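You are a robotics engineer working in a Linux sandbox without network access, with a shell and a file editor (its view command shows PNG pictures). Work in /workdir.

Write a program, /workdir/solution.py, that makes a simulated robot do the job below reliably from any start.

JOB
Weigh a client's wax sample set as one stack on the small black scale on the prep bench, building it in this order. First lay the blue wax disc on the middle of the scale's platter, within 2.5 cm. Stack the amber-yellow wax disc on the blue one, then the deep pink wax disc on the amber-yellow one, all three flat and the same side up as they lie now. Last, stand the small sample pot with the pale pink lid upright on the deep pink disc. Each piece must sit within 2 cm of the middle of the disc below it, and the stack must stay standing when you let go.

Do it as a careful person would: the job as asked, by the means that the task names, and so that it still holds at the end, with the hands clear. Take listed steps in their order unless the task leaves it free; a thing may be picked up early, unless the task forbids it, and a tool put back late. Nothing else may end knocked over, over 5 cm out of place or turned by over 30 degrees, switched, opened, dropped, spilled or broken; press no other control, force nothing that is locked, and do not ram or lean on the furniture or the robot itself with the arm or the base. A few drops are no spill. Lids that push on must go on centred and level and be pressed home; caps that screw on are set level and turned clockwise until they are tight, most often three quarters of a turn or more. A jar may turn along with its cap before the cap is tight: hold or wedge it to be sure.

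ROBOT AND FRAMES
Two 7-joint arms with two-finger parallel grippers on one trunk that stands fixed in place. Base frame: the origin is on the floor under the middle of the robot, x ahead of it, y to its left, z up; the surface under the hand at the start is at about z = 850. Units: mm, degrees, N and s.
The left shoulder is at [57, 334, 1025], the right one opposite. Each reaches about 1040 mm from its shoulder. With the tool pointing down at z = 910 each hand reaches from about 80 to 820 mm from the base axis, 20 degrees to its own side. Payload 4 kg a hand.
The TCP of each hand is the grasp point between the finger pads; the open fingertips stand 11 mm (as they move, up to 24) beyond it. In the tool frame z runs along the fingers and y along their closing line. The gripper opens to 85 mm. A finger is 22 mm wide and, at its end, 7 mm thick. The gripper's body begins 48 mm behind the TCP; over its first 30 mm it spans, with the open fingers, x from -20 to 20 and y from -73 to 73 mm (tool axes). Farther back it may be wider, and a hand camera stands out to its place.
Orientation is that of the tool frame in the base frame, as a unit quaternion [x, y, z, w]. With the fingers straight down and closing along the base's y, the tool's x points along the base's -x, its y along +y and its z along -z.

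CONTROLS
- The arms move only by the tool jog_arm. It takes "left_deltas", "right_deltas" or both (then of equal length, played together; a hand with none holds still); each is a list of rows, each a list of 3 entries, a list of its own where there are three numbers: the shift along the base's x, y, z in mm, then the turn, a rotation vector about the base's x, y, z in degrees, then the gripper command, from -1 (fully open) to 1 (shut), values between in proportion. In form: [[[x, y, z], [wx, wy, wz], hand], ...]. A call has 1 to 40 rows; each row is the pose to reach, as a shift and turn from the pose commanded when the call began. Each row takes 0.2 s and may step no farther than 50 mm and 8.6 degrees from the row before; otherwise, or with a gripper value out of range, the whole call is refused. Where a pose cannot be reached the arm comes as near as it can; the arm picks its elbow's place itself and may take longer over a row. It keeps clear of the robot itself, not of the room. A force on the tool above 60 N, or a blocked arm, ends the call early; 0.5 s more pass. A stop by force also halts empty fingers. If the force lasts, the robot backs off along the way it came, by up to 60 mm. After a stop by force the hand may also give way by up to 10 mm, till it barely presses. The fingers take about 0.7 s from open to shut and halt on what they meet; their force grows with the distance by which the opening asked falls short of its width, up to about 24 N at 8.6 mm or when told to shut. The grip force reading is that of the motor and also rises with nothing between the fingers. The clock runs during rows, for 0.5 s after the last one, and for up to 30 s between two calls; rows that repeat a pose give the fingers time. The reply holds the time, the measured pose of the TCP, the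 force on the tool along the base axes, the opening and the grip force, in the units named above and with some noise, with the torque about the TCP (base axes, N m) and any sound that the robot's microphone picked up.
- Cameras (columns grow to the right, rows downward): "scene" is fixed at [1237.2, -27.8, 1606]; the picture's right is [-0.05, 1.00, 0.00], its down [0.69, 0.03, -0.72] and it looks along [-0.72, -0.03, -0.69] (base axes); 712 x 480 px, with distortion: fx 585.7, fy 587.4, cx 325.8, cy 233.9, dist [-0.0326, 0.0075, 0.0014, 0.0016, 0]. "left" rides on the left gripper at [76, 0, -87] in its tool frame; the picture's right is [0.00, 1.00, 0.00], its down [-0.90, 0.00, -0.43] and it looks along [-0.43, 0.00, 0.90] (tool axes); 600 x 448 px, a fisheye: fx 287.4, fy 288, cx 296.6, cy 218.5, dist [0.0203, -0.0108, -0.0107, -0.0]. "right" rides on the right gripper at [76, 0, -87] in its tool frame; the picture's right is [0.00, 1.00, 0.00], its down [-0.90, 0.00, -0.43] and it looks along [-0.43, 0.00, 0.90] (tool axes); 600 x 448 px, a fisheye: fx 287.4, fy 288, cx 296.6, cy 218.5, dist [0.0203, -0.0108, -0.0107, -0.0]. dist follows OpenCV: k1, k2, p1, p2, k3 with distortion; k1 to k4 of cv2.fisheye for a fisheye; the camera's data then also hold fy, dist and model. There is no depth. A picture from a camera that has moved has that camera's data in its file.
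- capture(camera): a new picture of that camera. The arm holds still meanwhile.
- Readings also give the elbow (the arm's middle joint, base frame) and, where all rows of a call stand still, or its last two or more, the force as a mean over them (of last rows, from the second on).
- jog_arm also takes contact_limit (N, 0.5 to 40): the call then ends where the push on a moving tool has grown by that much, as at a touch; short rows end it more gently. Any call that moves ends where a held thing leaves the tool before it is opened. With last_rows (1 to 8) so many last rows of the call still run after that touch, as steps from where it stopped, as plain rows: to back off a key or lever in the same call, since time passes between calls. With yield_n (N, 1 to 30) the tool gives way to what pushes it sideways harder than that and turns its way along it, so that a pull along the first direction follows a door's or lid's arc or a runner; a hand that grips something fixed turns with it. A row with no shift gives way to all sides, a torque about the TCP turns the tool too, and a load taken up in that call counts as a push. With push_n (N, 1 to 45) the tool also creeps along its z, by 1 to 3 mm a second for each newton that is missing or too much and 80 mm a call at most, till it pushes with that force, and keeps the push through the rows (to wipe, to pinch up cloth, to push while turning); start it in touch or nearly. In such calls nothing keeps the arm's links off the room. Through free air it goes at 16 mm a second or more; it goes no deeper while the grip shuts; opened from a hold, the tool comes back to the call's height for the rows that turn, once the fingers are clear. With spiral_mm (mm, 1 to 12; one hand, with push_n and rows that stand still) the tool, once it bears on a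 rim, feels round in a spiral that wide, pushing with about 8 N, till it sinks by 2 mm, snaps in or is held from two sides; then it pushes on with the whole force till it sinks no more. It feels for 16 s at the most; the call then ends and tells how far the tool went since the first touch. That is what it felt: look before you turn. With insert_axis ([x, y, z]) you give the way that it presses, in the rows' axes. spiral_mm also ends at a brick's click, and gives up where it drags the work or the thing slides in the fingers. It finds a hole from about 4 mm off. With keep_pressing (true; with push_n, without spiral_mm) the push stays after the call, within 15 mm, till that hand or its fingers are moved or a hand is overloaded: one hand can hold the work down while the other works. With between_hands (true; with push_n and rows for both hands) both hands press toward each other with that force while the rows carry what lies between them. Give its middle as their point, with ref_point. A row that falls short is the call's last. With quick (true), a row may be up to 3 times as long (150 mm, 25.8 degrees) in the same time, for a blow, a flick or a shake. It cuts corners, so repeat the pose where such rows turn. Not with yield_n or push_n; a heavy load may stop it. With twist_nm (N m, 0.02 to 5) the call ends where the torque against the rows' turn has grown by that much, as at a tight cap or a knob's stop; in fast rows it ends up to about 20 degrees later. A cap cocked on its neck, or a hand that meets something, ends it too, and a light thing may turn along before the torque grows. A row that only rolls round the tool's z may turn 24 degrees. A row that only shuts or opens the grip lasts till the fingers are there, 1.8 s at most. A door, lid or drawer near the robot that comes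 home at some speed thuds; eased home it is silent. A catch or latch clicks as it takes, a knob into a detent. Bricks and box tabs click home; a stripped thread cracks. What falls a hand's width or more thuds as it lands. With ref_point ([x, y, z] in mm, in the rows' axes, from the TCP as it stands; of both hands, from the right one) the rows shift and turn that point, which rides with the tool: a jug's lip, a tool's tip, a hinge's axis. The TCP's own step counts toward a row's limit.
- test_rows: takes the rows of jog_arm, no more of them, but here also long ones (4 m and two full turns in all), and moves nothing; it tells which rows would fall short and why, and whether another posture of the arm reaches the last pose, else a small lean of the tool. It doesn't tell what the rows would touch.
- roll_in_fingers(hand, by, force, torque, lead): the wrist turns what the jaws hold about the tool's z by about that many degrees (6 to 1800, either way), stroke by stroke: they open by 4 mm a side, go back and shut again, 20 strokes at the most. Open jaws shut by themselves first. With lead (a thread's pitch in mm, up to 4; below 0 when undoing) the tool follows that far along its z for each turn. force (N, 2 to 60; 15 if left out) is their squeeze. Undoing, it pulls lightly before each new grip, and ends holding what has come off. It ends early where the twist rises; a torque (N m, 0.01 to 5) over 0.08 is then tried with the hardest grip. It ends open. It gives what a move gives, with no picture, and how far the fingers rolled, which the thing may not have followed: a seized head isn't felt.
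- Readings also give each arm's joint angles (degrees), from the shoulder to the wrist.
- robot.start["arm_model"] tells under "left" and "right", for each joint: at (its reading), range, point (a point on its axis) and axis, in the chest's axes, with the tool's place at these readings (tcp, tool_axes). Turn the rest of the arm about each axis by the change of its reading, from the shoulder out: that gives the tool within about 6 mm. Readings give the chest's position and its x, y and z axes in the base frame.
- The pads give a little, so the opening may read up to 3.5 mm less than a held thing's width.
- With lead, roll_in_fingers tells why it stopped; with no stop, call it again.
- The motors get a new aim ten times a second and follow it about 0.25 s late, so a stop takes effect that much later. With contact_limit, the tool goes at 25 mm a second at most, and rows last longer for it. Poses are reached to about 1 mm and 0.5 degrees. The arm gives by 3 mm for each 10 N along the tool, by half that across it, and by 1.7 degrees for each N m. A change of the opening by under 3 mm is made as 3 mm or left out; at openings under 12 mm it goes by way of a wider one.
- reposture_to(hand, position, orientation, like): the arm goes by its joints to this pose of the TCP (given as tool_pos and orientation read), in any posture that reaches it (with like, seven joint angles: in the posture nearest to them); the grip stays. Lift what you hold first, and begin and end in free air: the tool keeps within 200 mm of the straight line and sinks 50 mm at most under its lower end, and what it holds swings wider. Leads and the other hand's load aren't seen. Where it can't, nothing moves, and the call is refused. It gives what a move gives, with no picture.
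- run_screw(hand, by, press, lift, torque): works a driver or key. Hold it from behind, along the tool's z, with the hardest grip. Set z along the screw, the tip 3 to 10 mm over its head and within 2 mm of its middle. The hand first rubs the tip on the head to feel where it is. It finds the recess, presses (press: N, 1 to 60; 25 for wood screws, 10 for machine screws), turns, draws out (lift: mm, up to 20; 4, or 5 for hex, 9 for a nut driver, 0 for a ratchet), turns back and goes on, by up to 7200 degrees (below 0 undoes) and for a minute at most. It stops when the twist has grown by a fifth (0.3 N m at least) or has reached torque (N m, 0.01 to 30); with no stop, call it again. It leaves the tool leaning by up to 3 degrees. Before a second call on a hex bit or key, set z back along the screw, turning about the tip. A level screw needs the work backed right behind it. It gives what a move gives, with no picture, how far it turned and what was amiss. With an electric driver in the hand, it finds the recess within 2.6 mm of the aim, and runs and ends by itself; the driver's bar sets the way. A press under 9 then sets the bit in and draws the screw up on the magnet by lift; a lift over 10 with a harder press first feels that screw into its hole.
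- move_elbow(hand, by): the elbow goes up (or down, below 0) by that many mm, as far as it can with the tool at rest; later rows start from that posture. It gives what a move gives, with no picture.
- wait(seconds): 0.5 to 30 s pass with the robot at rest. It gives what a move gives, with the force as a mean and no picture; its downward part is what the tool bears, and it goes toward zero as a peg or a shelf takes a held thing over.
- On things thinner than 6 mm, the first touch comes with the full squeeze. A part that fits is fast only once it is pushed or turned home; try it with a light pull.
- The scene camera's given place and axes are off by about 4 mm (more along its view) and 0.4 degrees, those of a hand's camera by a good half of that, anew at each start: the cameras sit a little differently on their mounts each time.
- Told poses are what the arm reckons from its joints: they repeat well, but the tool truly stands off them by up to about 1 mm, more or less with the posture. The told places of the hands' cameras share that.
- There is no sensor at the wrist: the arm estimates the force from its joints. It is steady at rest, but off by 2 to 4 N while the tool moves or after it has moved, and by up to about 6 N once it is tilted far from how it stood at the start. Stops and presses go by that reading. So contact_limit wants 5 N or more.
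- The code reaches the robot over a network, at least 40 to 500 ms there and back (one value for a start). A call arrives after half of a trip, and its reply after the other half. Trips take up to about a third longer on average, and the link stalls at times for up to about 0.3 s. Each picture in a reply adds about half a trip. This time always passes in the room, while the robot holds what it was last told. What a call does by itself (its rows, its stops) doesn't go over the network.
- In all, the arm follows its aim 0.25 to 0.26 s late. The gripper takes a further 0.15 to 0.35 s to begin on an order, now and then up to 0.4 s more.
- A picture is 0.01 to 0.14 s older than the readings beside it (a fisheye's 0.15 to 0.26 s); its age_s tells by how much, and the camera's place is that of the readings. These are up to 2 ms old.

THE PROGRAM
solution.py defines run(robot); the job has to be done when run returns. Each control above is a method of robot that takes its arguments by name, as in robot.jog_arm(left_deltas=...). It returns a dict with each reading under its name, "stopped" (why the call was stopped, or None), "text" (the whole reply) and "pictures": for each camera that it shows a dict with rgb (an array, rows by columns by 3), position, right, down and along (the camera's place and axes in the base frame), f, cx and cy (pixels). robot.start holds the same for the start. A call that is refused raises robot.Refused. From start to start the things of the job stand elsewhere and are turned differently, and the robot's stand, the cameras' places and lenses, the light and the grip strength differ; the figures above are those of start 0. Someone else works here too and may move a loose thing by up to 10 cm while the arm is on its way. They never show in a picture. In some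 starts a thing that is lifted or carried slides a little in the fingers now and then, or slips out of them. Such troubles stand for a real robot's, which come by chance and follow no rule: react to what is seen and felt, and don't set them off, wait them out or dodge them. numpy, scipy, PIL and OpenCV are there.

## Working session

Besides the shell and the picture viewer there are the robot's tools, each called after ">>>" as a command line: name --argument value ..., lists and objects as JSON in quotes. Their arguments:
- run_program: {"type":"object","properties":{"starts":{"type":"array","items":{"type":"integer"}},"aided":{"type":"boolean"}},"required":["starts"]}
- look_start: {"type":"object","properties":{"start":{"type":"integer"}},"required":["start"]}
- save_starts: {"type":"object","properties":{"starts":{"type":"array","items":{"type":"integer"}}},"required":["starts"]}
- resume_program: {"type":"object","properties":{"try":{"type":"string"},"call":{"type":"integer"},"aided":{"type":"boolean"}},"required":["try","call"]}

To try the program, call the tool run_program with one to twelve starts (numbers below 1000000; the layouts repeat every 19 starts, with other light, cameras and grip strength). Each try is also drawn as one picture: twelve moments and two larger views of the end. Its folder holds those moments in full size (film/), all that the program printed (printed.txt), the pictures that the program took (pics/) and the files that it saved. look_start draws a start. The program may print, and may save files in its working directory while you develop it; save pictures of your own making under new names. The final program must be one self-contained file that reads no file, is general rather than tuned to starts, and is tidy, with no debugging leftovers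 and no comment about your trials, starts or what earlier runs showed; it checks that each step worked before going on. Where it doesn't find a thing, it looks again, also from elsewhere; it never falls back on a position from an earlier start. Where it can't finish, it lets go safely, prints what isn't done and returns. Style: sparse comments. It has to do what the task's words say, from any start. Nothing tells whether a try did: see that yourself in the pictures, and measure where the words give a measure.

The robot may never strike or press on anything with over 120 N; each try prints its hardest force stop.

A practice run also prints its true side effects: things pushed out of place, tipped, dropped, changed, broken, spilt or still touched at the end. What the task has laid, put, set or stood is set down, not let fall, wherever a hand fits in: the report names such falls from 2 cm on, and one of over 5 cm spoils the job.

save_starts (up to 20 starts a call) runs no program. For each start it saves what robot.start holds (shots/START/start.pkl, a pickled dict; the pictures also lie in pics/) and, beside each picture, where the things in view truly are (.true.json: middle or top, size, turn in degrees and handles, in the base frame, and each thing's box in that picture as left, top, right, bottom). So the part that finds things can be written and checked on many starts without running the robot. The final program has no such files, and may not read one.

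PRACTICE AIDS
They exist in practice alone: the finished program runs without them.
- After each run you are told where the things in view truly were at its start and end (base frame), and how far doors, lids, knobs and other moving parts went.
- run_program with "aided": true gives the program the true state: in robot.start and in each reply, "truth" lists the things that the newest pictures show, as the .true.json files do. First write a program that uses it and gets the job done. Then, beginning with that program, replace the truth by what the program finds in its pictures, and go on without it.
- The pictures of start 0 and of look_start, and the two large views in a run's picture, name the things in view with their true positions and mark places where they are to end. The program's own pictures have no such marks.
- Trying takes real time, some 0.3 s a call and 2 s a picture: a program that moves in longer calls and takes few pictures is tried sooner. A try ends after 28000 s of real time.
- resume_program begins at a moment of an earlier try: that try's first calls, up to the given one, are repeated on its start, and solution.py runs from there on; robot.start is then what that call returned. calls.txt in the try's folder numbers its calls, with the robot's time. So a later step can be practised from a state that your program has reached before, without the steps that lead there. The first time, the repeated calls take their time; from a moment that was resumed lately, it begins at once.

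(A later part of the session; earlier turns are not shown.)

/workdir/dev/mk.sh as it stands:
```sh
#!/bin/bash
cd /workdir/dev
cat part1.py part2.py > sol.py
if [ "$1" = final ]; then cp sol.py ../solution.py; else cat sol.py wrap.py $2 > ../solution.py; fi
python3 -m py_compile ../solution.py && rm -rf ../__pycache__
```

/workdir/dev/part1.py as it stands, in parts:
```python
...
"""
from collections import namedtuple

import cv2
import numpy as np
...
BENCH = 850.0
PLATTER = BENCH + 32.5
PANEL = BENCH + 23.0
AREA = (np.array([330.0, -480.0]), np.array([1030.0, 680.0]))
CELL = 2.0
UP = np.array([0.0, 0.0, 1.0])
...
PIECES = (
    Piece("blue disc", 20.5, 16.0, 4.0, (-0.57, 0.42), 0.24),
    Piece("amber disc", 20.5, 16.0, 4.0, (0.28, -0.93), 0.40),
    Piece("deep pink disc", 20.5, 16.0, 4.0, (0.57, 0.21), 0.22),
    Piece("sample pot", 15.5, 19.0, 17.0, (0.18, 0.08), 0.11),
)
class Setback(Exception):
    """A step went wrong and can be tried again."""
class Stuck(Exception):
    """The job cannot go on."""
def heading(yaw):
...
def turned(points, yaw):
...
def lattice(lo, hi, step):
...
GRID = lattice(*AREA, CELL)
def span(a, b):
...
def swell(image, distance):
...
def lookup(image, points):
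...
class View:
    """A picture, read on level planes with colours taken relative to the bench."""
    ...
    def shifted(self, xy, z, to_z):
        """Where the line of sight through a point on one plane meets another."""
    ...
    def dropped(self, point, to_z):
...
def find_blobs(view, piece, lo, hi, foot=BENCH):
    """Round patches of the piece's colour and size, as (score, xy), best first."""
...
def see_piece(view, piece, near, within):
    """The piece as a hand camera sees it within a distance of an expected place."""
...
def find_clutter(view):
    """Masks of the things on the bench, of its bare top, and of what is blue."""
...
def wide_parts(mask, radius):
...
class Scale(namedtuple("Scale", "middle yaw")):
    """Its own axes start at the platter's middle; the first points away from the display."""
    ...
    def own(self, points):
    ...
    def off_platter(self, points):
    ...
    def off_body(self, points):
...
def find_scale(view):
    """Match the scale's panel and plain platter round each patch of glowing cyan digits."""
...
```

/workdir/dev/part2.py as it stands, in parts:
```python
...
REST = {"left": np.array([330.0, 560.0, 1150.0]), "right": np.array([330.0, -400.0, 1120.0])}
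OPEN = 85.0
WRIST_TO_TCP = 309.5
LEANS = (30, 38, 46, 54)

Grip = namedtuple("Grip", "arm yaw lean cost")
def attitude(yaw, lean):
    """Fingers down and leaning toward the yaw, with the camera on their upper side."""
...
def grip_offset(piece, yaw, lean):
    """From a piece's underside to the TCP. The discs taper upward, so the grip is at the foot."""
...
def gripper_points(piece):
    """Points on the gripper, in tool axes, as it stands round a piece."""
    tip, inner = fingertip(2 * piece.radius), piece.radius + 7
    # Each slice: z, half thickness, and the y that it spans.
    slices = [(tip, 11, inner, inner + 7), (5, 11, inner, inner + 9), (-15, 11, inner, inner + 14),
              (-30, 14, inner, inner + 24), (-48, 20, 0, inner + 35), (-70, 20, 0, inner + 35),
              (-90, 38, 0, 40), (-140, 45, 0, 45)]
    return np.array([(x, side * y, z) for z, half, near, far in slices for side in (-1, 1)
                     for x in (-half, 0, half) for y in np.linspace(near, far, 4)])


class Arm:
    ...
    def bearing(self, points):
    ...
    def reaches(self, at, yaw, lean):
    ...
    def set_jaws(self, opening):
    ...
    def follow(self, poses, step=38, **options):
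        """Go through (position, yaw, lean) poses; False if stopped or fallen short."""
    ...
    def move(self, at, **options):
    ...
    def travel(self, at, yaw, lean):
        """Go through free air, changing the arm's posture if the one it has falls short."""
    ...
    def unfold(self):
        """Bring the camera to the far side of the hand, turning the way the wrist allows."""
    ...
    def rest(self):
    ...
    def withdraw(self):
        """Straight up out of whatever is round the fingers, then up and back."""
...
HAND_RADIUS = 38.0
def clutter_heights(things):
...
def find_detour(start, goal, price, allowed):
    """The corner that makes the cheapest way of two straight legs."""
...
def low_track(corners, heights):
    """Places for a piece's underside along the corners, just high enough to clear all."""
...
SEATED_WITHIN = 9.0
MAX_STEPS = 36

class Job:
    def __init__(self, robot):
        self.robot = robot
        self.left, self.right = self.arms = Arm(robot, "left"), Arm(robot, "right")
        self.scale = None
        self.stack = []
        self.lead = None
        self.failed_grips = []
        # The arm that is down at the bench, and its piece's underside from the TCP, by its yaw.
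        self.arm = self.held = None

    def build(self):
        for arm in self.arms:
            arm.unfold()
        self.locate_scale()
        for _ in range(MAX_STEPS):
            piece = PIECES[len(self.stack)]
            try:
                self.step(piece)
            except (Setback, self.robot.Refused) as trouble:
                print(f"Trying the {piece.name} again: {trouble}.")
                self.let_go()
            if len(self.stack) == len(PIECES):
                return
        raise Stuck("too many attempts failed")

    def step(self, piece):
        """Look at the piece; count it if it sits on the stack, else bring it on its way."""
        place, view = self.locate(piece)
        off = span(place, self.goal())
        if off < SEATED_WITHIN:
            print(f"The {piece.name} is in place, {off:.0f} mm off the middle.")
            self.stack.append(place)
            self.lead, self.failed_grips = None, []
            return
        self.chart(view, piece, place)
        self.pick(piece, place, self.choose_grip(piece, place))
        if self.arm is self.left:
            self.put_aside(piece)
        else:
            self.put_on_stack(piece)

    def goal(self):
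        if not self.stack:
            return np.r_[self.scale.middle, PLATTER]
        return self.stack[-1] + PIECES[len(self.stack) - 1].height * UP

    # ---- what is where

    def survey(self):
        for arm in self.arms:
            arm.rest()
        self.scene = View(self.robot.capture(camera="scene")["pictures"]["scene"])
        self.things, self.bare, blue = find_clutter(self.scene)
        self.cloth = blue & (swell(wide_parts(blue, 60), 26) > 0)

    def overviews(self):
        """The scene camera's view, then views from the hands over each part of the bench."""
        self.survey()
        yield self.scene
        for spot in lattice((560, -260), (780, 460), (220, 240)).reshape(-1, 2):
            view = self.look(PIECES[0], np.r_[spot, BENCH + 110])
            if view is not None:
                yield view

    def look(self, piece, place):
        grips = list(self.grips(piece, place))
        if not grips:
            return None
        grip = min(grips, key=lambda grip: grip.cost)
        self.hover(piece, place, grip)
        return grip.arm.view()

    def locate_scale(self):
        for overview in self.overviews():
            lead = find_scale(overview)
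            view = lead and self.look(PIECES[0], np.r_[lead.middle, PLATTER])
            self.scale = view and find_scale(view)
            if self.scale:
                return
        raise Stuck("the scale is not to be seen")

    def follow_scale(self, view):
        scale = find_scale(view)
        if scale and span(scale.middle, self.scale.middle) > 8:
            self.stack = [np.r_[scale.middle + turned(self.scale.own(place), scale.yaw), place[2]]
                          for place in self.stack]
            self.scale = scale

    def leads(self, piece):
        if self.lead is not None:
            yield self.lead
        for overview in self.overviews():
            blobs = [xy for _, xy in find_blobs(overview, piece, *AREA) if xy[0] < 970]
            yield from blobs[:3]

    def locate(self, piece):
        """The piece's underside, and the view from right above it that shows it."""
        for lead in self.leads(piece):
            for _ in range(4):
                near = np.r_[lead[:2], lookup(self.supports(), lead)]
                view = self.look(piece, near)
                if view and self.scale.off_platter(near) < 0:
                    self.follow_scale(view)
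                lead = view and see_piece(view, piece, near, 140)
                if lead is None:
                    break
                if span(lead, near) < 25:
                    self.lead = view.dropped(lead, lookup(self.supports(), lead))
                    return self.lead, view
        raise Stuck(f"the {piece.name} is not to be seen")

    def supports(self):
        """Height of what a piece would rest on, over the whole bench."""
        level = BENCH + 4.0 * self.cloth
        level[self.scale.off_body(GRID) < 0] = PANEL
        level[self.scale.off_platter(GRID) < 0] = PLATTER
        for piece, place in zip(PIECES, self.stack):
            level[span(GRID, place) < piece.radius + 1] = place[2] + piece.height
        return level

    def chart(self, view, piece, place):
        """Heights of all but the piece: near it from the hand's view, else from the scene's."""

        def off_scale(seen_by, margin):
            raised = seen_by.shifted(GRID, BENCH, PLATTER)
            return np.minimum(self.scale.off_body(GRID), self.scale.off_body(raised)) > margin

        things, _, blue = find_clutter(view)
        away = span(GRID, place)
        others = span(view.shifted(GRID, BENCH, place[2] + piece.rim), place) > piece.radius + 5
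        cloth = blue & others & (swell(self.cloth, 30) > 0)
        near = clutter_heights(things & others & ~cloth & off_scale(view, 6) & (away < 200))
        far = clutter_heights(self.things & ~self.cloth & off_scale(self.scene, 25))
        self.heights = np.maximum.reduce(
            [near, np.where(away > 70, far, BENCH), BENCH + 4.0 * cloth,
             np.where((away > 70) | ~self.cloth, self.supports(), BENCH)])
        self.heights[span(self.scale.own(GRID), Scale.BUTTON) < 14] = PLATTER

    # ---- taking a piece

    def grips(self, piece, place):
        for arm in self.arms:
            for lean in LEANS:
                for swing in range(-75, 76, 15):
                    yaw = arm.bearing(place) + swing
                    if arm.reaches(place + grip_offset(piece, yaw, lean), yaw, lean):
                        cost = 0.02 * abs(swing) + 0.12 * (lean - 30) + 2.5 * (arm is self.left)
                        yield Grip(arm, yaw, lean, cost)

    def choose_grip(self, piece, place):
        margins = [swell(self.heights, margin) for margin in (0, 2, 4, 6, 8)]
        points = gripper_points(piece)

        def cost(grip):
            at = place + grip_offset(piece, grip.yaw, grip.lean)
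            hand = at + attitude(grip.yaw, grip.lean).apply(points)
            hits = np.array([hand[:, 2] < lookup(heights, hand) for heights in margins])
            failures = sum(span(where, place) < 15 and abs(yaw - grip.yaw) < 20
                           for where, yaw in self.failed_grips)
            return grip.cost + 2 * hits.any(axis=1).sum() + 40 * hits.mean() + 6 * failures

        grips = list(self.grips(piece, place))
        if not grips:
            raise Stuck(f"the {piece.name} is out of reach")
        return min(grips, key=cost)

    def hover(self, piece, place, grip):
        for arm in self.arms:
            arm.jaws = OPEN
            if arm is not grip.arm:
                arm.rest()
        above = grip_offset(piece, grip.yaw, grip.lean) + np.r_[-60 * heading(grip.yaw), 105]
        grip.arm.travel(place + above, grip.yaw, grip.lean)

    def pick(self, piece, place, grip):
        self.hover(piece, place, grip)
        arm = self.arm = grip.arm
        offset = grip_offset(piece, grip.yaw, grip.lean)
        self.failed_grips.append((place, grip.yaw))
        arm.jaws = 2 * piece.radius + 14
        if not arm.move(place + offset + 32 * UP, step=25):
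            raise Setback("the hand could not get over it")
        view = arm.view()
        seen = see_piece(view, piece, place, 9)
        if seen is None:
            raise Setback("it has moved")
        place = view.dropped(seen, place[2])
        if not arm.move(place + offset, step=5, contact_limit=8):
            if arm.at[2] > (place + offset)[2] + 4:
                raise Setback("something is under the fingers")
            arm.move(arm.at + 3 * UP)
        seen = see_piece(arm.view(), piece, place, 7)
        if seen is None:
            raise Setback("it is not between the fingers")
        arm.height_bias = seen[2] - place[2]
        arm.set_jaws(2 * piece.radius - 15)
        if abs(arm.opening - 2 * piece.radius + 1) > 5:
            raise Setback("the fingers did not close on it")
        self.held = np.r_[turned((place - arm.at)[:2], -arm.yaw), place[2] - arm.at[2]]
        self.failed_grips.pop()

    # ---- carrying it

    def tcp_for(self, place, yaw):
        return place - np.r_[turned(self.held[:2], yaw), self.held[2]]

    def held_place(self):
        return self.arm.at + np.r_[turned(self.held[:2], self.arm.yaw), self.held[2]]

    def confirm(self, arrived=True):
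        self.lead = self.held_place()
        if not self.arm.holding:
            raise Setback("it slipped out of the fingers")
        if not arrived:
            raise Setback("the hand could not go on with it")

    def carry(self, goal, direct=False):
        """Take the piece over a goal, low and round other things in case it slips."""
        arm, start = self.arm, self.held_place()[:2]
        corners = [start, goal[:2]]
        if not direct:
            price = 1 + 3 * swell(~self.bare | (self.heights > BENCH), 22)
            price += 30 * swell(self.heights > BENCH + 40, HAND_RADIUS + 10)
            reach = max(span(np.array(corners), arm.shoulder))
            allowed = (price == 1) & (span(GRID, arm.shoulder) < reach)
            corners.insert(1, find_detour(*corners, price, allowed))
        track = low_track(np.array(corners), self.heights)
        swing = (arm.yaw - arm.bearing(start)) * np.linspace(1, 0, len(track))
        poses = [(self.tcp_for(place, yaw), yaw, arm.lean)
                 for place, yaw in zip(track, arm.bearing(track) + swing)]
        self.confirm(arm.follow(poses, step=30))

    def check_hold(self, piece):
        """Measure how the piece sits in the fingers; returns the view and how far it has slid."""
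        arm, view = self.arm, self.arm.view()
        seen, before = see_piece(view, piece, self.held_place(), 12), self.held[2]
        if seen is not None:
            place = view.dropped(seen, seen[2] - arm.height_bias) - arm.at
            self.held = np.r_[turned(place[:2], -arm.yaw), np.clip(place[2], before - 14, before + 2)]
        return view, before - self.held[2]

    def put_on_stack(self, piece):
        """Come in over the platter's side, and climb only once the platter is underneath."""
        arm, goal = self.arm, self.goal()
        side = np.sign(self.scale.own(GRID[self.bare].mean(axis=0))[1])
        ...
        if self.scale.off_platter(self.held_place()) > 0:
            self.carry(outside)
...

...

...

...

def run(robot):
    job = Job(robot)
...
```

```bash
cd /workdir/dev && python3 - <<'EOF'
s=open('part2.py').read()
a=s.index("class Job:"); b=s.index("def run(robot):")
s=s[:a]+'''class Job:
    def __init__(self, robot):
        self.robot = robot
        self.left, self.right = self.arms = Arm(robot, "left"), Arm(robot, "right")
        self.scale = None
        self.stack = []
        self.lead = None
        self.failed_grips = []
        # The arm that is down at the bench, and its piece's underside from the TCP, by its yaw.
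        self.arm = self.held = None

    @property
    def piece(self):
        return PIECES[len(self.stack)]

    @property
    def goal(self):
        if not self.stack:
            return np.r_[self.scale.middle, PLATTER]
        return self.stack[-1] + PIECES[len(self.stack) - 1].height * UP

    def build(self):
        for arm in self.arms:
            arm.unfold()
        self.locate_scale()
        for _ in range(MAX_STEPS):
            try:
                self.step()
            except (Setback, self.robot.Refused) as trouble:
                print(f"Trying the {self.piece.name} again: {trouble}.")
                self.let_go()
            if len(self.stack) == len(PIECES):
                return
        raise Stuck("too many attempts failed")

    def step(self):
        """Look at the piece; count it if it sits on the stack, else bring it on its way."""
        place, view = self.locate_piece()
        off = span(place, self.goal)
        if off < SEATED_WITHIN:
            print(f"The {self.piece.name} is in place, {off:.0f} mm off the middle.")
            self.stack.append(place)
            self.lead, self.failed_grips = None, []
            return
        self.chart(view, place)
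        self.pick(place, self.choose_grip(place))
        if self.arm is self.left:
            self.put_aside()
        else:
            self.put_on_stack()

    # ---- what is where

    def survey(self):
        for arm in self.arms:
            arm.rest()
        self.scene = View(self.robot.capture(camera="scene")["pictures"]["scene"])
        self.things, self.bare, blue = find_clutter(self.scene)
        self.cloth = ndimage.binary_fill_holes(blue & (swell(wide_parts(blue, 60), 26) > 0))

    def overviews(self):
        """The scene camera's view, then views from the hands over each part of the bench."""
        self.survey()
        yield self.scene
        for spot in lattice((560, -260), (780, 460), (220, 240)).reshape(-1, 2):
            view = self.look(np.r_[spot, BENCH + 110])
            if view:
                yield view

    def look(self, place):
        grip = min(self.grips(place), key=lambda grip: grip.cost, default=None)
        if grip is None:
            return None
        self.hover(place, grip)
        return grip.arm.view()

    def locate_scale(self):
        for overview in self.overviews():
            lead = find_scale(overview)
            view = lead and self.look(np.r_[lead.middle, PLATTER])
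            self.scale = view and find_scale(view)
            if self.scale:
                return
        raise Stuck("the scale is not to be seen")

    def follow_scale(self, view):
        scale = find_scale(view)
        if scale and span(scale.middle, self.scale.middle) > 8:
            self.stack = [np.r_[scale.middle + turned(self.scale.own(place), scale.yaw), place[2]]
                          for place in self.stack]
            self.scale = scale

    def leads(self):
        if self.lead is not None:
            yield self.lead
        for overview in self.overviews():
            yield from [xy for _, xy in find_blobs(overview, self.piece, *AREA) if xy[0] < 970][:3]

    def locate_piece(self):
        """The piece's underside, and the view from right above it that shows it."""
        for lead in self.leads():
            for _ in range(4):
                near = np.r_[lead[:2], lookup(self.supports(), lead)]
                view = self.look(near)
                if view and self.scale.off_platter(near) < 0:
                    self.follow_scale(view)
                lead = view and see_piece(view, self.piece, near, 140)
                if lead is None:
                    break
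                if span(lead, near) < 25:
                    self.lead = view.dropped(lead, lookup(self.supports(), lead))
                    return self.lead, view
        raise Stuck(f"the {self.piece.name} is not to be seen")

    def supports(self):
        """Height of what a piece would rest on, over the whole bench."""
        level = BENCH + 4.0 * self.cloth
        level[self.scale.off_body(GRID) < 0] = PANEL
        level[self.scale.off_platter(GRID) < 0] = PLATTER
        for piece, place in zip(PIECES, self.stack):
            level[span(GRID, place) < piece.radius + 1] = place[2] + piece.height
        return level

    def chart(self, view, place):
        """Heights of all but the piece: near it from the hand's view, else from the scene's."""

        def off_scale(seen_by, margin):
            raised = seen_by.shifted(GRID, BENCH, PLATTER)
            return np.minimum(self.scale.off_body(GRID), self.scale.off_body(raised)) > margin

        things, _, blue = find_clutter(view)
        away = span(GRID, place)
        at_rim = view.shifted(GRID, BENCH, place[2] + self.piece.rim)
        others = span(at_rim, place) > self.piece.radius + 5
        cloth = blue & others & (swell(self.cloth, 30) > 0)
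        near = clutter_heights(things & others & ~cloth & off_scale(view, 6) & (away < 200))
        far = clutter_heights(self.things & ~self.cloth & off_scale(self.scene, 25))
        supports = np.where((away < 70) & self.cloth, BENCH + 4.0 * cloth, self.supports())
        self.heights = np.maximum.reduce([near, np.where(away > 70, far, BENCH + 4.0 * cloth), supports])
        self.heights[span(self.scale.own(GRID), Scale.BUTTON) < 14] = PLATTER

    # ---- taking a piece

    def grips(self, place):
        for arm in self.arms:
            for lean in LEANS:
                for swing in range(-75, 76, 15):
                    yaw = arm.bearing(place) + swing
                    if arm.reaches(place + grip_offset(self.piece, yaw, lean), yaw, lean):
                        cost = 0.02 * abs(swing) + 0.12 * (lean - 30) + 2.5 * (arm is self.left)
                        yield Grip(arm, yaw, lean, cost)

    def choose_grip(self, place):
        margins = [swell(self.heights, margin) for margin in (0, 2, 4, 6, 8)]
        points = gripper_points(self.piece)

        def cost(grip):
            at = place + grip_offset(self.piece, grip.yaw, grip.lean)
            hand = at + attitude(grip.yaw, grip.lean).apply(points)
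            hits = np.array([hand[:, 2] < lookup(heights, hand) for heights in margins])
            failures = sum(span(where, place) < 15 and abs(yaw - grip.yaw) < 20
                           for where, yaw in self.failed_grips)
            return grip.cost + 2 * hits.any(axis=1).sum() + 40 * hits.mean() + 6 * failures

        grip = min(self.grips(place), key=cost, default=None)
        if grip is None:
            raise Stuck(f"the {self.piece.name} is out of reach")
        return grip

    def hover(self, place, grip):
        for arm in self.arms:
            arm.jaws = OPEN
            if arm is not grip.arm:
                arm.rest()
        at = place + grip_offset(self.piece, grip.yaw, grip.lean)
        grip.arm.travel(at + np.r_[-60 * heading(grip.yaw), 105], grip.yaw, grip.lean)

    def pick(self, place, grip):
        piece, arm = self.piece, grip.arm
        offset = grip_offset(piece, grip.yaw, grip.lean)
        self.failed_grips.append((place, grip.yaw))
        self.hover(place, grip)
        self.arm, arm.jaws = arm, 2 * piece.radius + JAW_PLAY
        if not arm.move(place + offset + 32 * UP, step=25):
            raise Setback("the hand could not get over it")
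        view = arm.view()
        seen = see_piece(view, piece, place, 9)
        if seen is None:
            raise Setback("it has moved")
        place = view.dropped(seen, place[2])
        if not arm.move(place + offset, step=5, contact_limit=8):
            if arm.at[2] > (place + offset)[2] + 4:
                raise Setback("something is under the fingers")
            arm.move(arm.at + 3 * UP)
        seen = see_piece(arm.view(), piece, place, 7)
        if seen is None:
            raise Setback("it is not between the fingers")
        arm.height_bias = seen[2] - place[2]
        arm.set_jaws(2 * piece.radius - 15)
        if not -6 < arm.opening - 2 * piece.radius < 4:
            raise Setback("the fingers did not close on it")
        self.note_hold(place)
        self.failed_grips.pop()

    # ---- carrying it

    def note_hold(self, place):
        way = place - self.arm.at
        self.held = np.r_[turned(way[:2], -self.arm.yaw), way[2]]

    def tcp_for(self, place, yaw):
        return place - np.r_[turned(self.held[:2], yaw), self.held[2]]

    def held_place(self):
        return self.arm.at + np.r_[turned(self.held[:2], self.arm.yaw), self.held[2]]

    def confirm(self, arrived=True):
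        self.lead = self.held_place()
        if not self.arm.holding:
            raise Setback("it slipped out of the fingers")
        if not arrived:
            raise Setback("the hand could not go on with it")

    def carry(self, goal, direct=False):
        """Take the piece over a goal, low and round other things, so that a slip does no harm."""
        arm, start = self.arm, self.held_place()[:2]
        corners = [start, goal[:2]]
        if not direct:
            price = 1 + 3 * swell(~self.bare | (self.heights > BENCH), 22)
            price += 30 * swell(self.heights > BENCH + 40, HAND_RADIUS + 10)
            reach = max(span(np.array(corners), arm.shoulder))
            allowed = (price == 1) & (span(GRID, arm.shoulder) < reach)
            corners.insert(1, find_detour(*corners, price, allowed))
        track = low_track(np.array(corners), self.heights)
        swing = (arm.yaw - arm.bearing(start)) * np.linspace(1, 0, len(track))
        poses = [(self.tcp_for(place, yaw), yaw, arm.lean)
                 for place, yaw in zip(track, arm.bearing(track) + swing)]
        self.confirm(arm.follow(poses, step=24))

    def check_hold(self):
        """Measure how the piece sits in the fingers; returns the view and how far it has slid."""
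        view, expected = self.arm.view(), self.held_place()
        seen = see_piece(view, self.piece, expected, 12)
        if seen is None:
            return view, 0.0
        slid = np.clip(expected[2] - seen[2] + self.arm.height_bias, -2, 14)
        self.note_hold(view.dropped(seen, expected[2] - slid))
        return view, slid

    def put_on_stack(self):
        """Come in over the platter's side, and climb only once the platter is underneath."""
        arm, goal = self.arm, self.goal
        side = np.sign(self.scale.own(GRID[self.bare].mean(axis=0))[1])
        entry, outside = goal[:2] + turned(np.array([[-44, 50 * side], [-44, 130 * side]]), self.scale.yaw)
        if self.scale.off_platter(self.held_place()) > 0:
            self.carry(outside)
            if self.check_hold()[1] > 5:
                print(f"The {self.piece.name} has slid in the fingers; taking a new grip.")
                self.put_aside()
                return
        self.carry(entry, direct=True)
        view, _ = self.check_hold()
        if self.stack and not self.shows_stack(view):
            print("The stack is not as it was left.")
            self.carry(outside, direct=True)
            self.put_aside()
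            self.lead = self.stack.pop()
            return
        over = self.tcp_for(goal + 12 * UP, arm.yaw)
        climb = np.r_[arm.at[:2], max(arm.at[2], over[2])]
        self.confirm(arm.follow([(at, arm.yaw, arm.lean) for at in (climb, over)], step=16))
        self.set_down(goal[2])

    def shows_stack(self, view):
        top, place = PIECES[len(self.stack) - 1], self.stack[-1]
        blobs = find_blobs(view, top, place[:2] - 50, place[:2] + 50, place[2])
        return any(span(xy, place) < 10 for _, xy in blobs)

    def put_aside(self):
        """Set the piece on a free part of the bench where the right hand takes it easily."""
        room = ndimage.distance_transform_edt(self.bare & (self.heights <= BENCH)) * CELL
        holds = np.dstack([GRID, np.full(room.shape, BENCH + 60)])
        handy = self.arm.reaches(holds, self.arm.bearing(GRID), self.arm.lean)
        handy &= span(GRID, self.right.shoulder) < 790
        score = np.minimum(room, 60) - 0.1 * span(GRID, self.held_place())
        self.carry(GRID[handy][score[handy].argmax()])
        self.set_down(BENCH)

    def set_down(self, level):
        """Feel down until the piece rests, let go and draw the hand away."""
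        arm = self.arm
        lowest = self.tcp_for(np.r_[self.held_place()[:2], BENCH - 8], arm.yaw)
        for _ in range(2):
            arm.move(lowest, step=1, contact_limit=5)
            self.confirm()
            # The force reading is rough, so a touch that comes early is tried once more.
            if self.held_place()[2] < level + 2.5:
                break
        arm.move(arm.at + 1.5 * UP)
        self.release()

    def release(self):
        arm, self.arm, self.held = self.arm, None, None
        arm.set_jaws(2 * self.piece.radius + JAW_PLAY)
        arm.withdraw()

    def let_go(self):
        if self.held is not None and self.arm.holding:
            with suppress(Setback):
                self.set_down(lookup(self.supports(), self.held_place()))
        if self.arm:
            self.release()


'''+s[b:]
s=s.replace("OPEN = 85.0\n","OPEN = 85.0\nJAW_PLAY = 14.0\n").replace("2 * piece.radius), piece.radius + 7","2 * piece.radius), piece.radius + JAW_PLAY / 2")
open('part2.py','w').write(s)
p=open('part1.py').read()
p=p.replace("from collections import namedtuple\n","from collections import namedtuple\nfrom contextlib import suppress\n")
open('part1.py','w').write(p)
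EOF
./mk.sh dev; python3 - <<'EOF'
import sys; sys.path.insert(0,'/workdir/dev')
from sol import *
np.set_printoptions(precision=2,suppress=True)
print(attitude(0,30).as_matrix(), attitude(180,0).as_quat())
for l in LEANS: print(l,grip_offset(PIECES[0],0,l),grip_offset(PIECES[3],0,l))
EOF
```

```text
[[ 0.87  0.    0.5 ]
 [ 0.   -1.    0.  ]
 [ 0.5   0.   -0.87]] [ 0.  1.  0. -0.]
30 [-3.75  0.   26.4 ] [-4.32  0.   27.38]
38 [-5.96  0.   25.95] [-6.66  0.   26.85]
46 [-8.07  0.   25.03] [-8.89  0.   25.82]
54 [-10.03   0.    23.66] [-10.95   0.    24.33]
```

>>> run_program --starts '[0]' --aided true

```text
start 0: the program ran to its end; ended at 263 s after 134 calls; force stops 0; side effects: none; picture: runs/007_start0/film.png
truly, at the start (base frame, mm): azulene wax tablet middle [522.0, 136.0, 858.0], turned -109.0 degrees; bench scale pan top [810.0, -270.0, 883.0], turned -90.0 degrees; honey wax tablet middle [529.0, 38.0, 858.0], turned -104.0 degrees; rose wax tablet middle [439.0, 129.0, 858.0], turned -6.0 degrees; sample pot of cream middle [622.0, 188.0, 859.0], turned -109.0 degrees; bench cloth middle [537.0, -198.0, 853.0], its own corners [[647.0, -291.0, 853.0], [632.0, -94.0, 854.0], [434.0, -108.0, 853.0], [449.0, -305.0, 853.0]], 100% lying open; open tub of contact gel middle [760.0, 240.0, 875.0], turned -90.0 degrees; prep bench second-row stack top drawer middle [617.0, 322.0, 698.0], slid to -0.0 (shut 0.0, open 343.0); bench scale tare button middle [724.0, -316.0, 875.0], slid to -0.0 (shut 0.0, open 3.0); practice belly pad middle [810.0, 460.0, 880.0], turned -90.0 degrees; gel spatula middle [740.0, 30.0, 855.0], turned 94.0 degrees
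truly, at the end (base frame, mm): azulene wax tablet middle [809.0, -269.0, 890.0], turned -148.0 degrees; bench scale pan top [810.0, -270.0, 882.0], turned -90.0 degrees; honey wax tablet middle [809.0, -268.0, 906.0], turned -127.0 degrees; rose wax tablet middle [809.0, -269.0, 922.0], turned -48.0 degrees; sample pot of cream middle [808.0, -269.0, 940.0], turned -144.0 degrees; bench cloth middle [537.0, -198.0, 853.0], its own corners [[647.0, -291.0, 853.0], [632.0, -94.0, 854.0], [434.0, -108.0, 853.0], [449.0, -305.0, 853.0]], 100% lying open
truly, parts that move: prep bench second-row stack top drawer slides from 0 (shut) to 343 (open) mm: -0 at the start, -0 to -0 on the way, -0 at the end; bench scale tare button slides from 0 (shut) to 3 (open) mm: -0 at the start, -0 to -0 on the way, -0 at the end; bench scale platter slides from 0 (shut) to 6 (open) mm: 0.4 at the start, 0.4 to 2 on the way, 0.7 at the end; cordless firming wand power switch turns from -7 (shut) to 7 (open) degrees: -7 at the start, -7 to -7 on the way, -7 at the end; prep bench end stack top drawer slides from 0 (shut) to 343 (open) mm: 0 at the start, 0 to 0 on the way, 0 at the end; prep bench second-row stack second drawer slides from 0 (shut) to 343 (open) mm: 0 at the start, 0 to 0 on the way, 0 at the end; prep bench end stack second drawer slides from 0 (shut) to 343 (open) mm: 0 at the start, 0 to 0 on the way, 0 at the end; label printer print button slides from 0 (shut) to 3 (open) mm: -0 at the start, -0 to -0 on the way, -0 at the end
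The blue disc is in place, 1 mm off the middle.
Trying the amber disc again: it has moved.
The amber disc is in place, 1 mm off the middle.
The deep pink disc is in place, 1 mm off the middle.
The sample pot is in place, 1 mm off the middle.
The stack is complete.
```

View /workdir/runs/007_start0/film.png

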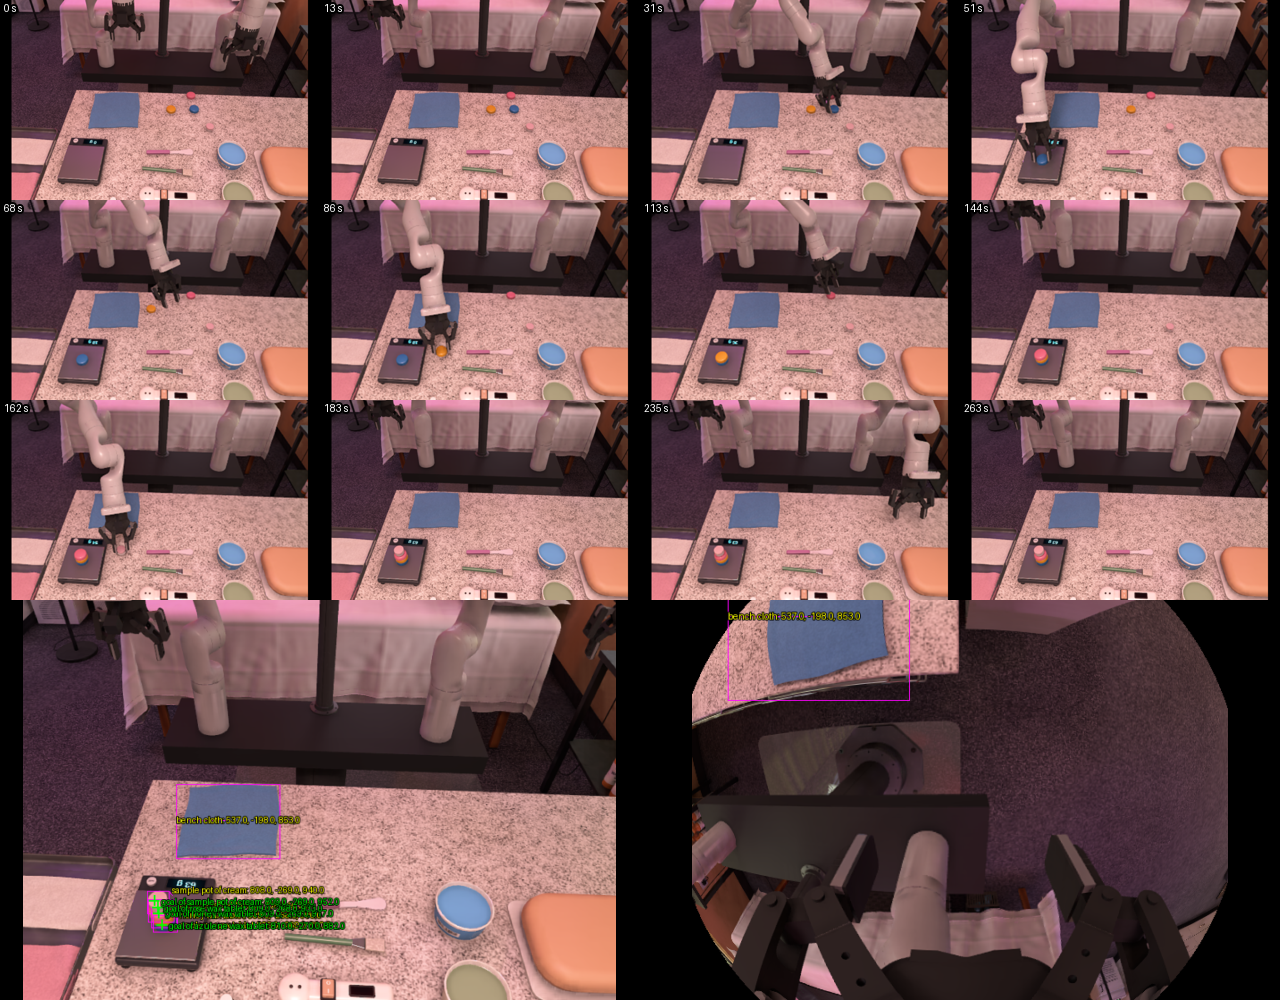

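```bash
cd /workdir && cut -c1-260 runs/007_start0/trace.txt | head -75
```

```text
6.3 l _run_module_as_main>_run_code>unfold 28 [329.9, 559.9, 1149.3] 85.2 [1.6, -1.7, -1.0] [-61, 7, -24, 81, 3, 93, 38]  
12.6 r _run_module_as_main>_run_code>unfold 28 [329.7, -400.5, 1120.5] 85.2 [0.9, 1.5, -2.0] [-18, -5, -3, 98, 0, 87, 15]  
   PIC 0 scene _run_module_as_main>_run_code>locate_scale>overviews>survey azul[522.0, 136.0, 858.0]t0 hone[529.0, 38.0, 858.0]t0 rose[439.0, 129.0, 858.0]t0 samp[622.0, 188.0, 859.0]t0
16.8 r _run_module_as_main>_run_code>locate_scale>look>hover>travel 12 [739.2, -274.5, 1013.2] 85.2 [1.1, 1.0, -2.4] [0, 33, -7, 74, 6, 43, -3]  
   PIC 1 right _run_module_as_main>_run_code>locate_scale>look azul[522.0, 136.0, 858.0]t0 hone[529.0, 38.0, 858.0]t0 rose[439.0, 129.0, 858.0]t0 samp[622.0, 188.0, 859.0]t0
20.6 r in>_run_code>locate_piece>leads>overviews>survey>rest>travel 12 [330.0, -400.1, 1120.3] 85.2 [-0.1, 0.4, -0.9] [-16, -5, -1, 98, 0, 87, 15]  
   PIC 2 scene module_as_main>_run_code>locate_piece>leads>overviews>survey azul[522.0, 136.0, 858.0]t0 hone[529.0, 38.0, 858.0]t0 rose[439.0, 129.0, 858.0]t0 samp[622.0, 188.0, 859.0]t0
25.8 r _run_module_as_main>_run_code>locate_piece>look>hover>travel 15 [478.1, 91.4, 981.1] 85.2 [-2.0, 2.0, -0.3] [26, 26, -27, 96, 24, 32, -19]  
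   PIC 3 right _run_module_as_main>_run_code>locate_piece>look azul[522.0, 136.0, 858.0]t0 hone[529.0, 38.0, 858.0]t0 rose[439.0, 129.0, 858.0]t0 samp[622.0, 188.0, 859.0]t0
28.8 r _run_module_as_main>_run_code>pick 4 [521.5, 133.5, 909.0] 55.2 [-3.0, 1.9, -0.6] [33, 38, -20, 90, 29, 26, -23]  
   PIC 4 right _run_module_as_main>_run_code>pick azul[522.0, 136.0, 858.0]t0 hone[529.0, 38.0, 858.0]t0 rose[439.0, 129.0, 858.0]t0 samp[622.0, 188.0, 859.0]t0
31.4 r _run_module_as_main>_run_code>pick 7 [520.3, 131.4, 876.1] 55.2 [-1.6, 1.8, -0.5] [35, 40, -17, 93, 31, 20, -25]  
   PIC 5 right _run_module_as_main>_run_code>pick azul[522.0, 136.0, 858.0]t0 hone[529.0, 38.0, 858.0]t0 rose[439.0, 129.0, 858.0]t0 samp[622.0, 188.0, 859.0]t0
34.2 r _run_module_as_main>_run_code>pick>set_jaws 2 [520.3, 130.9, 876.6] 39.9 [-1.6, 2.5, 1.2] [34, 40, -17, 93, 31, 20, -25]  
40.0 r _run_module_as_main>_run_code>put_on_stack>carry 21 [758.1, -140.8, 904.4] 39.3 [0.3, 2.1, -0.7] [5, 46, -18, 74, 23, 33, -15]  
   PIC 6 right _run_module_as_main>_run_code>put_on_stack>check_hold azul[763.0, -140.0, 885.0]t1 hone[529.0, 38.0, 858.0]t0 rose[439.0, 129.0, 858.0]t0 samp[622.0, 188.0, 859.0]t0
42.5 r _run_module_as_main>_run_code>put_on_stack>carry 6 [758.7, -218.9, 925.3] 39.3 [-1.0, 3.0, -0.9] [-1, 42, -17, 77, 21, 33, -15]  
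   PIC 7 right _run_module_as_main>_run_code>put_on_stack>check_hold azul[764.0, -218.0, 906.0]t2 hone[529.0, 38.0, 858.0]t0 rose[439.0, 129.0, 858.0]t0 samp[622.0, 188.0, 859.0]t0
45.1 r _run_module_as_main>_run_code>put_on_stack 6 [803.3, -268.6, 920.0] 39.3 [-0.3, 1.9, -1.4] [-6, 48, -20, 67, 20, 38, -7]  
49.6 r _run_module_as_main>_run_code>put_on_stack>set_down 40 [803.7, -267.9, 909.3] 39.3 [-0.7, 0.4, 0.5] [-6, 49, -20, 68, 20, 36, -7] stopped in row 19 (right hand): the force on the tool changed by as much as was asked; the 
50.6 r _run_module_as_main>_run_code>put_on_stack>set_down 1 [802.8, -268.4, 910.0] 39.3 [-0.8, 1.5, -0.1] [-6, 49, -19, 68, 20, 37, -7]  
52.1 r ule_as_main>_run_code>put_on_stack>set_down>release>set_jaws 2 [803.3, -268.1, 909.5] 54.9 [-1.2, 1.7, -1.8] [-6, 49, -19, 68, 20, 37, -7]  
54.5 r ule_as_main>_run_code>put_on_stack>set_down>release>withdraw 7 [743.7, -278.7, 1014.5] 54.9 [-0.6, 3.4, -1.9] [-10, 36, -23, 73, 16, 44, -5]  
56.0 r _run_module_as_main>_run_code>locate_piece>look>hover>travel 1 [745.1, -273.9, 1013.7] 84.9 [0.1, 1.9, -1.2] [-6, 35, -19, 73, 17, 44, -11]  
   PIC 8 right _run_module_as_main>_run_code>locate_piece>look azul[809.0, -269.0, 891.0]t0 hone[529.0, 38.0, 858.0]t0 rose[439.0, 129.0, 858.0]t0 samp[622.0, 188.0, 859.0]t0
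60.6 r in>_run_code>locate_piece>leads>overviews>survey>rest>travel 12 [331.5, -400.9, 1119.9] 84.9 [2.8, 0.5, -1.0] [-31, -4, -14, 97, -1, 87, 17]  
   PIC 9 scene module_as_main>_run_code>locate_piece>leads>overviews>survey azul[809.0, -269.0, 891.0]t0 hone[529.0, 38.0, 858.0]t0 rose[439.0, 129.0, 858.0]t0 samp[622.0, 188.0, 859.0]t0
64.5 r _run_module_as_main>_run_code>locate_piece>look>hover>travel 12 [479.3, 0.5, 980.9] 84.9 [0.5, 1.7, -0.3] [12, 20, -34, 107, 28, 28, -25]  
   PIC 10 right _run_module_as_main>_run_code>locate_piece>look azul[809.0, -269.0, 891.0]t0 hone[529.0, 38.0, 858.0]t0 rose[439.0, 129.0, 858.0]t0 samp[622.0, 188.0, 859.0]t0
67.5 r _run_module_as_main>_run_code>pick 4 [528.1, 33.3, 909.1] 54.9 [-1.4, 2.4, -2.8] [21, 32, -24, 103, 37, 20, -31]  
   PIC 11 right _run_module_as_main>_run_code>pick azul[809.0, -269.0, 891.0]t0 hone[530.0, -46.0, 858.0]t0 rose[439.0, 129.0, 858.0]t0 samp[622.0, 188.0, 859.0]t0
69.1 r _run_module_as_main>_run_code>let_go>release>set_jaws 2 [528.1, 33.3, 909.1] 54.9 [-1.4, 2.3, -2.8] [21, 32, -24, 103, 37, 20, -31]  
71.3 r _run_module_as_main>_run_code>let_go>release>withdraw 7 [480.6, -4.3, 1014.0] 54.9 [-1.8, 1.9, -1.6] [8, 18, -38, 104, 23, 33, -19]  
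72.8 r _run_module_as_main>_run_code>locate_piece>look>hover>travel 1 [480.4, -3.6, 982.0] 84.9 [-1.6, 1.4, -1.8] [10, 20, -36, 107, 28, 29, -24]  
   PIC 12 right _run_module_as_main>_run_code>locate_piece>look azul[809.0, -269.0, 891.0]t0 hone[530.0, -46.0, 858.0]t0 rose[439.0, 129.0, 858.0]t0 samp[622.0, 188.0, 859.0]t0
74.9 r _run_module_as_main>_run_code>locate_piece>look>hover>travel 3 [477.1, -80.1, 981.8] 84.9 [-0.1, -0.1, 0.0] [0, 14, -37, 115, 23, 24, -20]  
   PIC 13 right _run_module_as_main>_run_code>locate_piece>look azul[809.0, -269.0, 891.0]t0 hone[530.0, -46.0, 858.0]t0 rose[439.0, 129.0, 858.0]t0 samp[622.0, 188.0, 859.0]t0
77.3 r _run_module_as_main>_run_code>pick 4 [528.2, -49.7, 907.7] 54.9 [-0.3, 2.1, -1.0] [16, 27, -20, 112, 36, 16, -33]  
   PIC 14 right _run_module_as_main>_run_code>pick azul[809.0, -269.0, 891.0]t0 hone[530.0, -46.0, 858.0]t0 rose[439.0, 129.0, 858.0]t0 samp[622.0, 188.0, 859.0]t0
79.9 r _run_module_as_main>_run_code>pick 7 [527.9, -50.2, 876.8] 54.9 [0.3, 1.3, -1.4] [22, 29, -12, 114, 39, 9, -37]  
   PIC 15 right _run_module_as_main>_run_code>pick azul[809.0, -269.0, 891.0]t0 hone[530.0, -46.0, 858.0]t0 rose[439.0, 129.0, 858.0]t0 samp[622.0, 188.0, 859.0]t0
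82.0 r _run_module_as_main>_run_code>pick>set_jaws 2 [527.8, -50.2, 876.8] 39.9 [0.3, 1.4, -1.4] [22, 29, -12, 114, 39, 9, -37]  
85.8 r _run_module_as_main>_run_code>put_on_stack>carry 15 [760.0, -141.9, 904.8] 39.9 [-2.9, 1.1, -1.6] [2, 47, -24, 74, 31, 34, -20]  
   PIC 16 right _run_module_as_main>_run_code>put_on_stack>check_hold azul[809.0, -269.0, 891.0]t0 hone[764.0, -142.0, 886.0]t1 rose[439.0, 129.0, 858.0]t0 samp[622.0, 188.0, 859.0]t0
88.0 r _run_module_as_main>_run_code>put_on_stack>carry 5 [760.5, -219.4, 926.4] 36.0 [-0.5, 0.8, -1.9] [-4, 44, -24, 76, 30, 35, -21]  
   PIC 17 right _run_module_as_main>_run_code>put_on_stack>check_hold azul[809.0, -269.0, 891.0]t0 hone[767.0, -219.0, 902.0]t4 rose[439.0, 129.0, 858.0]t0 samp[622.0, 188.0, 859.0]t0
90.5 r _run_module_as_main>_run_code>put_on_stack 6 [802.9, -268.3, 940.7] 36.0 [1.9, 2.8, -2.6] [-10, 48, -28, 65, 27, 42, -11]  
94.8 r _run_module_as_main>_run_code>put_on_stack>set_down 40 [802.7, -268.6, 930.0] 36.0 [0.5, 3.0, -1.2] [-9, 49, -27, 66, 28, 40, -12] stopped in row 18 (right hand): the force on the tool changed by as much as was asked; the 
95.8 r _run_module_as_main>_run_code>put_on_stack>set_down 1 [802.6, -268.6, 930.5] 36.0 [1.0, 3.2, -2.2] [-9, 49, -27, 66, 28, 40, -12]  
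97.4 r ule_as_main>_run_code>put_on_stack>set_down>release>set_jaws 2 [802.4, -268.9, 930.4] 54.9 [-0.2, 2.7, -3.6] [-9, 49, -27, 66, 28, 40, -12]  
99.6 r ule_as_main>_run_code>put_on_stack>set_down>release>withdraw 7 [743.4, -278.6, 1034.8] 54.9 [-0.3, 0.4, -2.5] [-14, 36, -31, 71, 23, 48, -9]  
101.1 r _run_module_as_main>_run_code>locate_piece>look>hover>travel 1 [746.0, -275.0, 1030.9] 85.2 [-0.2, 0.0, 0.2] [-10, 36, -28, 71, 24, 48, -15]  
   PIC 18 right _run_module_as_main>_run_code>locate_piece>look azul[809.0, -269.0, 890.0]t0 hone[809.0, -268.0, 906.0]t0 rose[439.0, 129.0, 858.0]t0 samp[622.0, 188.0, 859.0]t0
105.7 r in>_run_code>locate_piece>leads>overviews>survey>rest>travel 12 [330.7, -400.4, 1118.4] 85.2 [0.9, 0.0, -1.0] [-42, -5, -24, 97, -2, 87, 18]  
   PIC 19 scene module_as_main>_run_code>locate_piece>leads>overviews>survey azul[809.0, -269.0, 890.0]t0 hone[809.0, -268.0, 906.0]t0 rose[439.0, 129.0, 858.0]t0 samp[622.0, 188.0, 859.0]t0
110.3 r _run_module_as_main>_run_code>locate_piece>look>hover>travel 14 [397.0, 80.5, 981.8] 85.2 [0.3, 0.5, -1.1] [16, 23, -46, 107, 38, 31, -33]  
   PIC 20 right _run_module_as_main>_run_code>locate_piece>look azul[809.0, -269.0, 890.0]t0 hone[809.0, -268.0, 906.0]t0 rose[439.0, 129.0, 858.0]t0 samp[622.0, 188.0, 859.0]t0
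113.5 r _run_module_as_main>_run_code>pick 4 [438.5, 124.4, 909.2] 55.2 [-0.4, 0.0, -1.8] [27, 34, -34, 103, 50, 24, -43]  
   PIC 21 right _run_module_as_main>_run_code>pick azul[809.0, -269.0, 890.0]t0 hone[809.0, -268.0, 906.0]t0 rose[439.0, 129.0, 858.0]t0 samp[622.0, 188.0, 859.0]t0
116.1 r _run_module_as_main>_run_code>pick 7 [437.5, 124.5, 876.2] 55.2 [-0.4, 2.5, -1.4] [32, 36, -27, 105, 55, 19, -48]  
   PIC 22 right _run_module_as_main>_run_code>pick azul[809.0, -269.0, 890.0]t0 hone[809.0, -268.0, 906.0]t0 rose[439.0, 129.0, 858.0]t0 samp[622.0, 188.0, 859.0]t0
118.3 r _run_module_as_main>_run_code>pick>set_jaws 2 [437.8, 124.2, 876.2] 39.3 [-0.7, 2.5, -1.2] [32, 36, -27, 105, 55, 19, -48]  
123.7 r _run_module_as_main>_run_code>put_on_stack>carry 23 [759.7, -141.1, 903.9] 39.3 [-0.3, 1.4, -1.6] [-2, 49, -33, 73, 41, 38, -27]  
   PIC 23 right _run_module_as_main>_run_code>put_on_stack>check_hold azul[809.0, -269.0, 890.0]t0 hone[809.0, -268.0, 906.0]t0 rose[764.0, -141.0, 886.0]t0 samp[622.0, 188.0, 859.0]t0
126.2 r _run_module_as_main>_run_code>put_on_stack>carry 6 [760.6, -217.6, 926.5] 39.3 [-2.1, 1.0, -0.2] [-8, 46, -32, 76, 39, 38, -26]  
   PIC 24 right _run_module_as_main>_run_code>put_on_stack>check_hold azul[809.0, -269.0, 890.0]t0 hone[809.0, -268.0, 906.0]t0 rose[766.0, -218.0, 908.0]t0 samp[622.0, 188.0, 859.0]t0
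128.8 r _run_module_as_main>_run_code>put_on_stack 7 [804.5, -268.9, 952.0] 39.3 [-0.9, 0.3, -1.2] [-12, 49, -36, 64, 35, 45, -15]  
133.1 r _run_module_as_main>_run_code>put_on_stack>set_down 40 [805.2, -268.6, 939.4] 39.3 [-0.5, 1.1, 3.0] [-12, 50, -35, 65, 36, 43, -16] stopped in row 18 (right hand): the force on the tool changed by as much as was asked; the 
134.1 r _run_module_as_main>_run_code>put_on_stack>set_down 1 [804.7, -269.0, 940.0] 39.3 [0.0, 1.2, 1.7] [-12, 50, -35, 64, 35, 44, -16]  
135.7 r ule_as_main>_run_code>put_on_stack>set_down>release>set_jaws 2 [804.7, -268.9, 940.1] 55.2 [-0.1, 1.5, 0.7] [-12, 50, -35, 64, 35, 44, -16]  
137.8 r ule_as_main>_run_code>put_on_stack>set_down>release>withdraw 7 [745.0, -278.1, 1045.1] 55.2 [-1.0, 0.8, -1.9] [-17, 38, -39, 69, 29, 51, -12]  
139.5 r _run_module_as_main>_run_code>locate_piece>look>hover>travel 1 [746.7, -276.1, 1046.1] 85.2 [-0.9, 0.6, -0.6] [-15, 37, -36, 69, 30, 52, -18]  
   PIC 25 right _run_module_as_main>_run_code>locate_piece>look azul[809.0, -269.0, 890.0]t0 hone[809.0, -268.0, 906.0]t0 rose[809.0, -269.0, 922.0]t0 samp[622.0, 188.0, 859.0]t0
143.5 r in>_run_code>locate_piece>leads>overviews>survey>rest>travel 12 [330.0, -399.3, 1120.1] 85.2 [2.3, 1.1, -0.5] [-55, -5, -36, 96, -3, 88, 19]  
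   PIC 26 scene module_as_main>_run_code>locate_piece>leads>overviews>survey azul[809.0, -269.0, 890.0]t0 hone[809.0, -268.0, 906.0]t0 rose[809.0, -269.0, 922.0]t0 samp[622.0, 188.0, 859.0]t0
```

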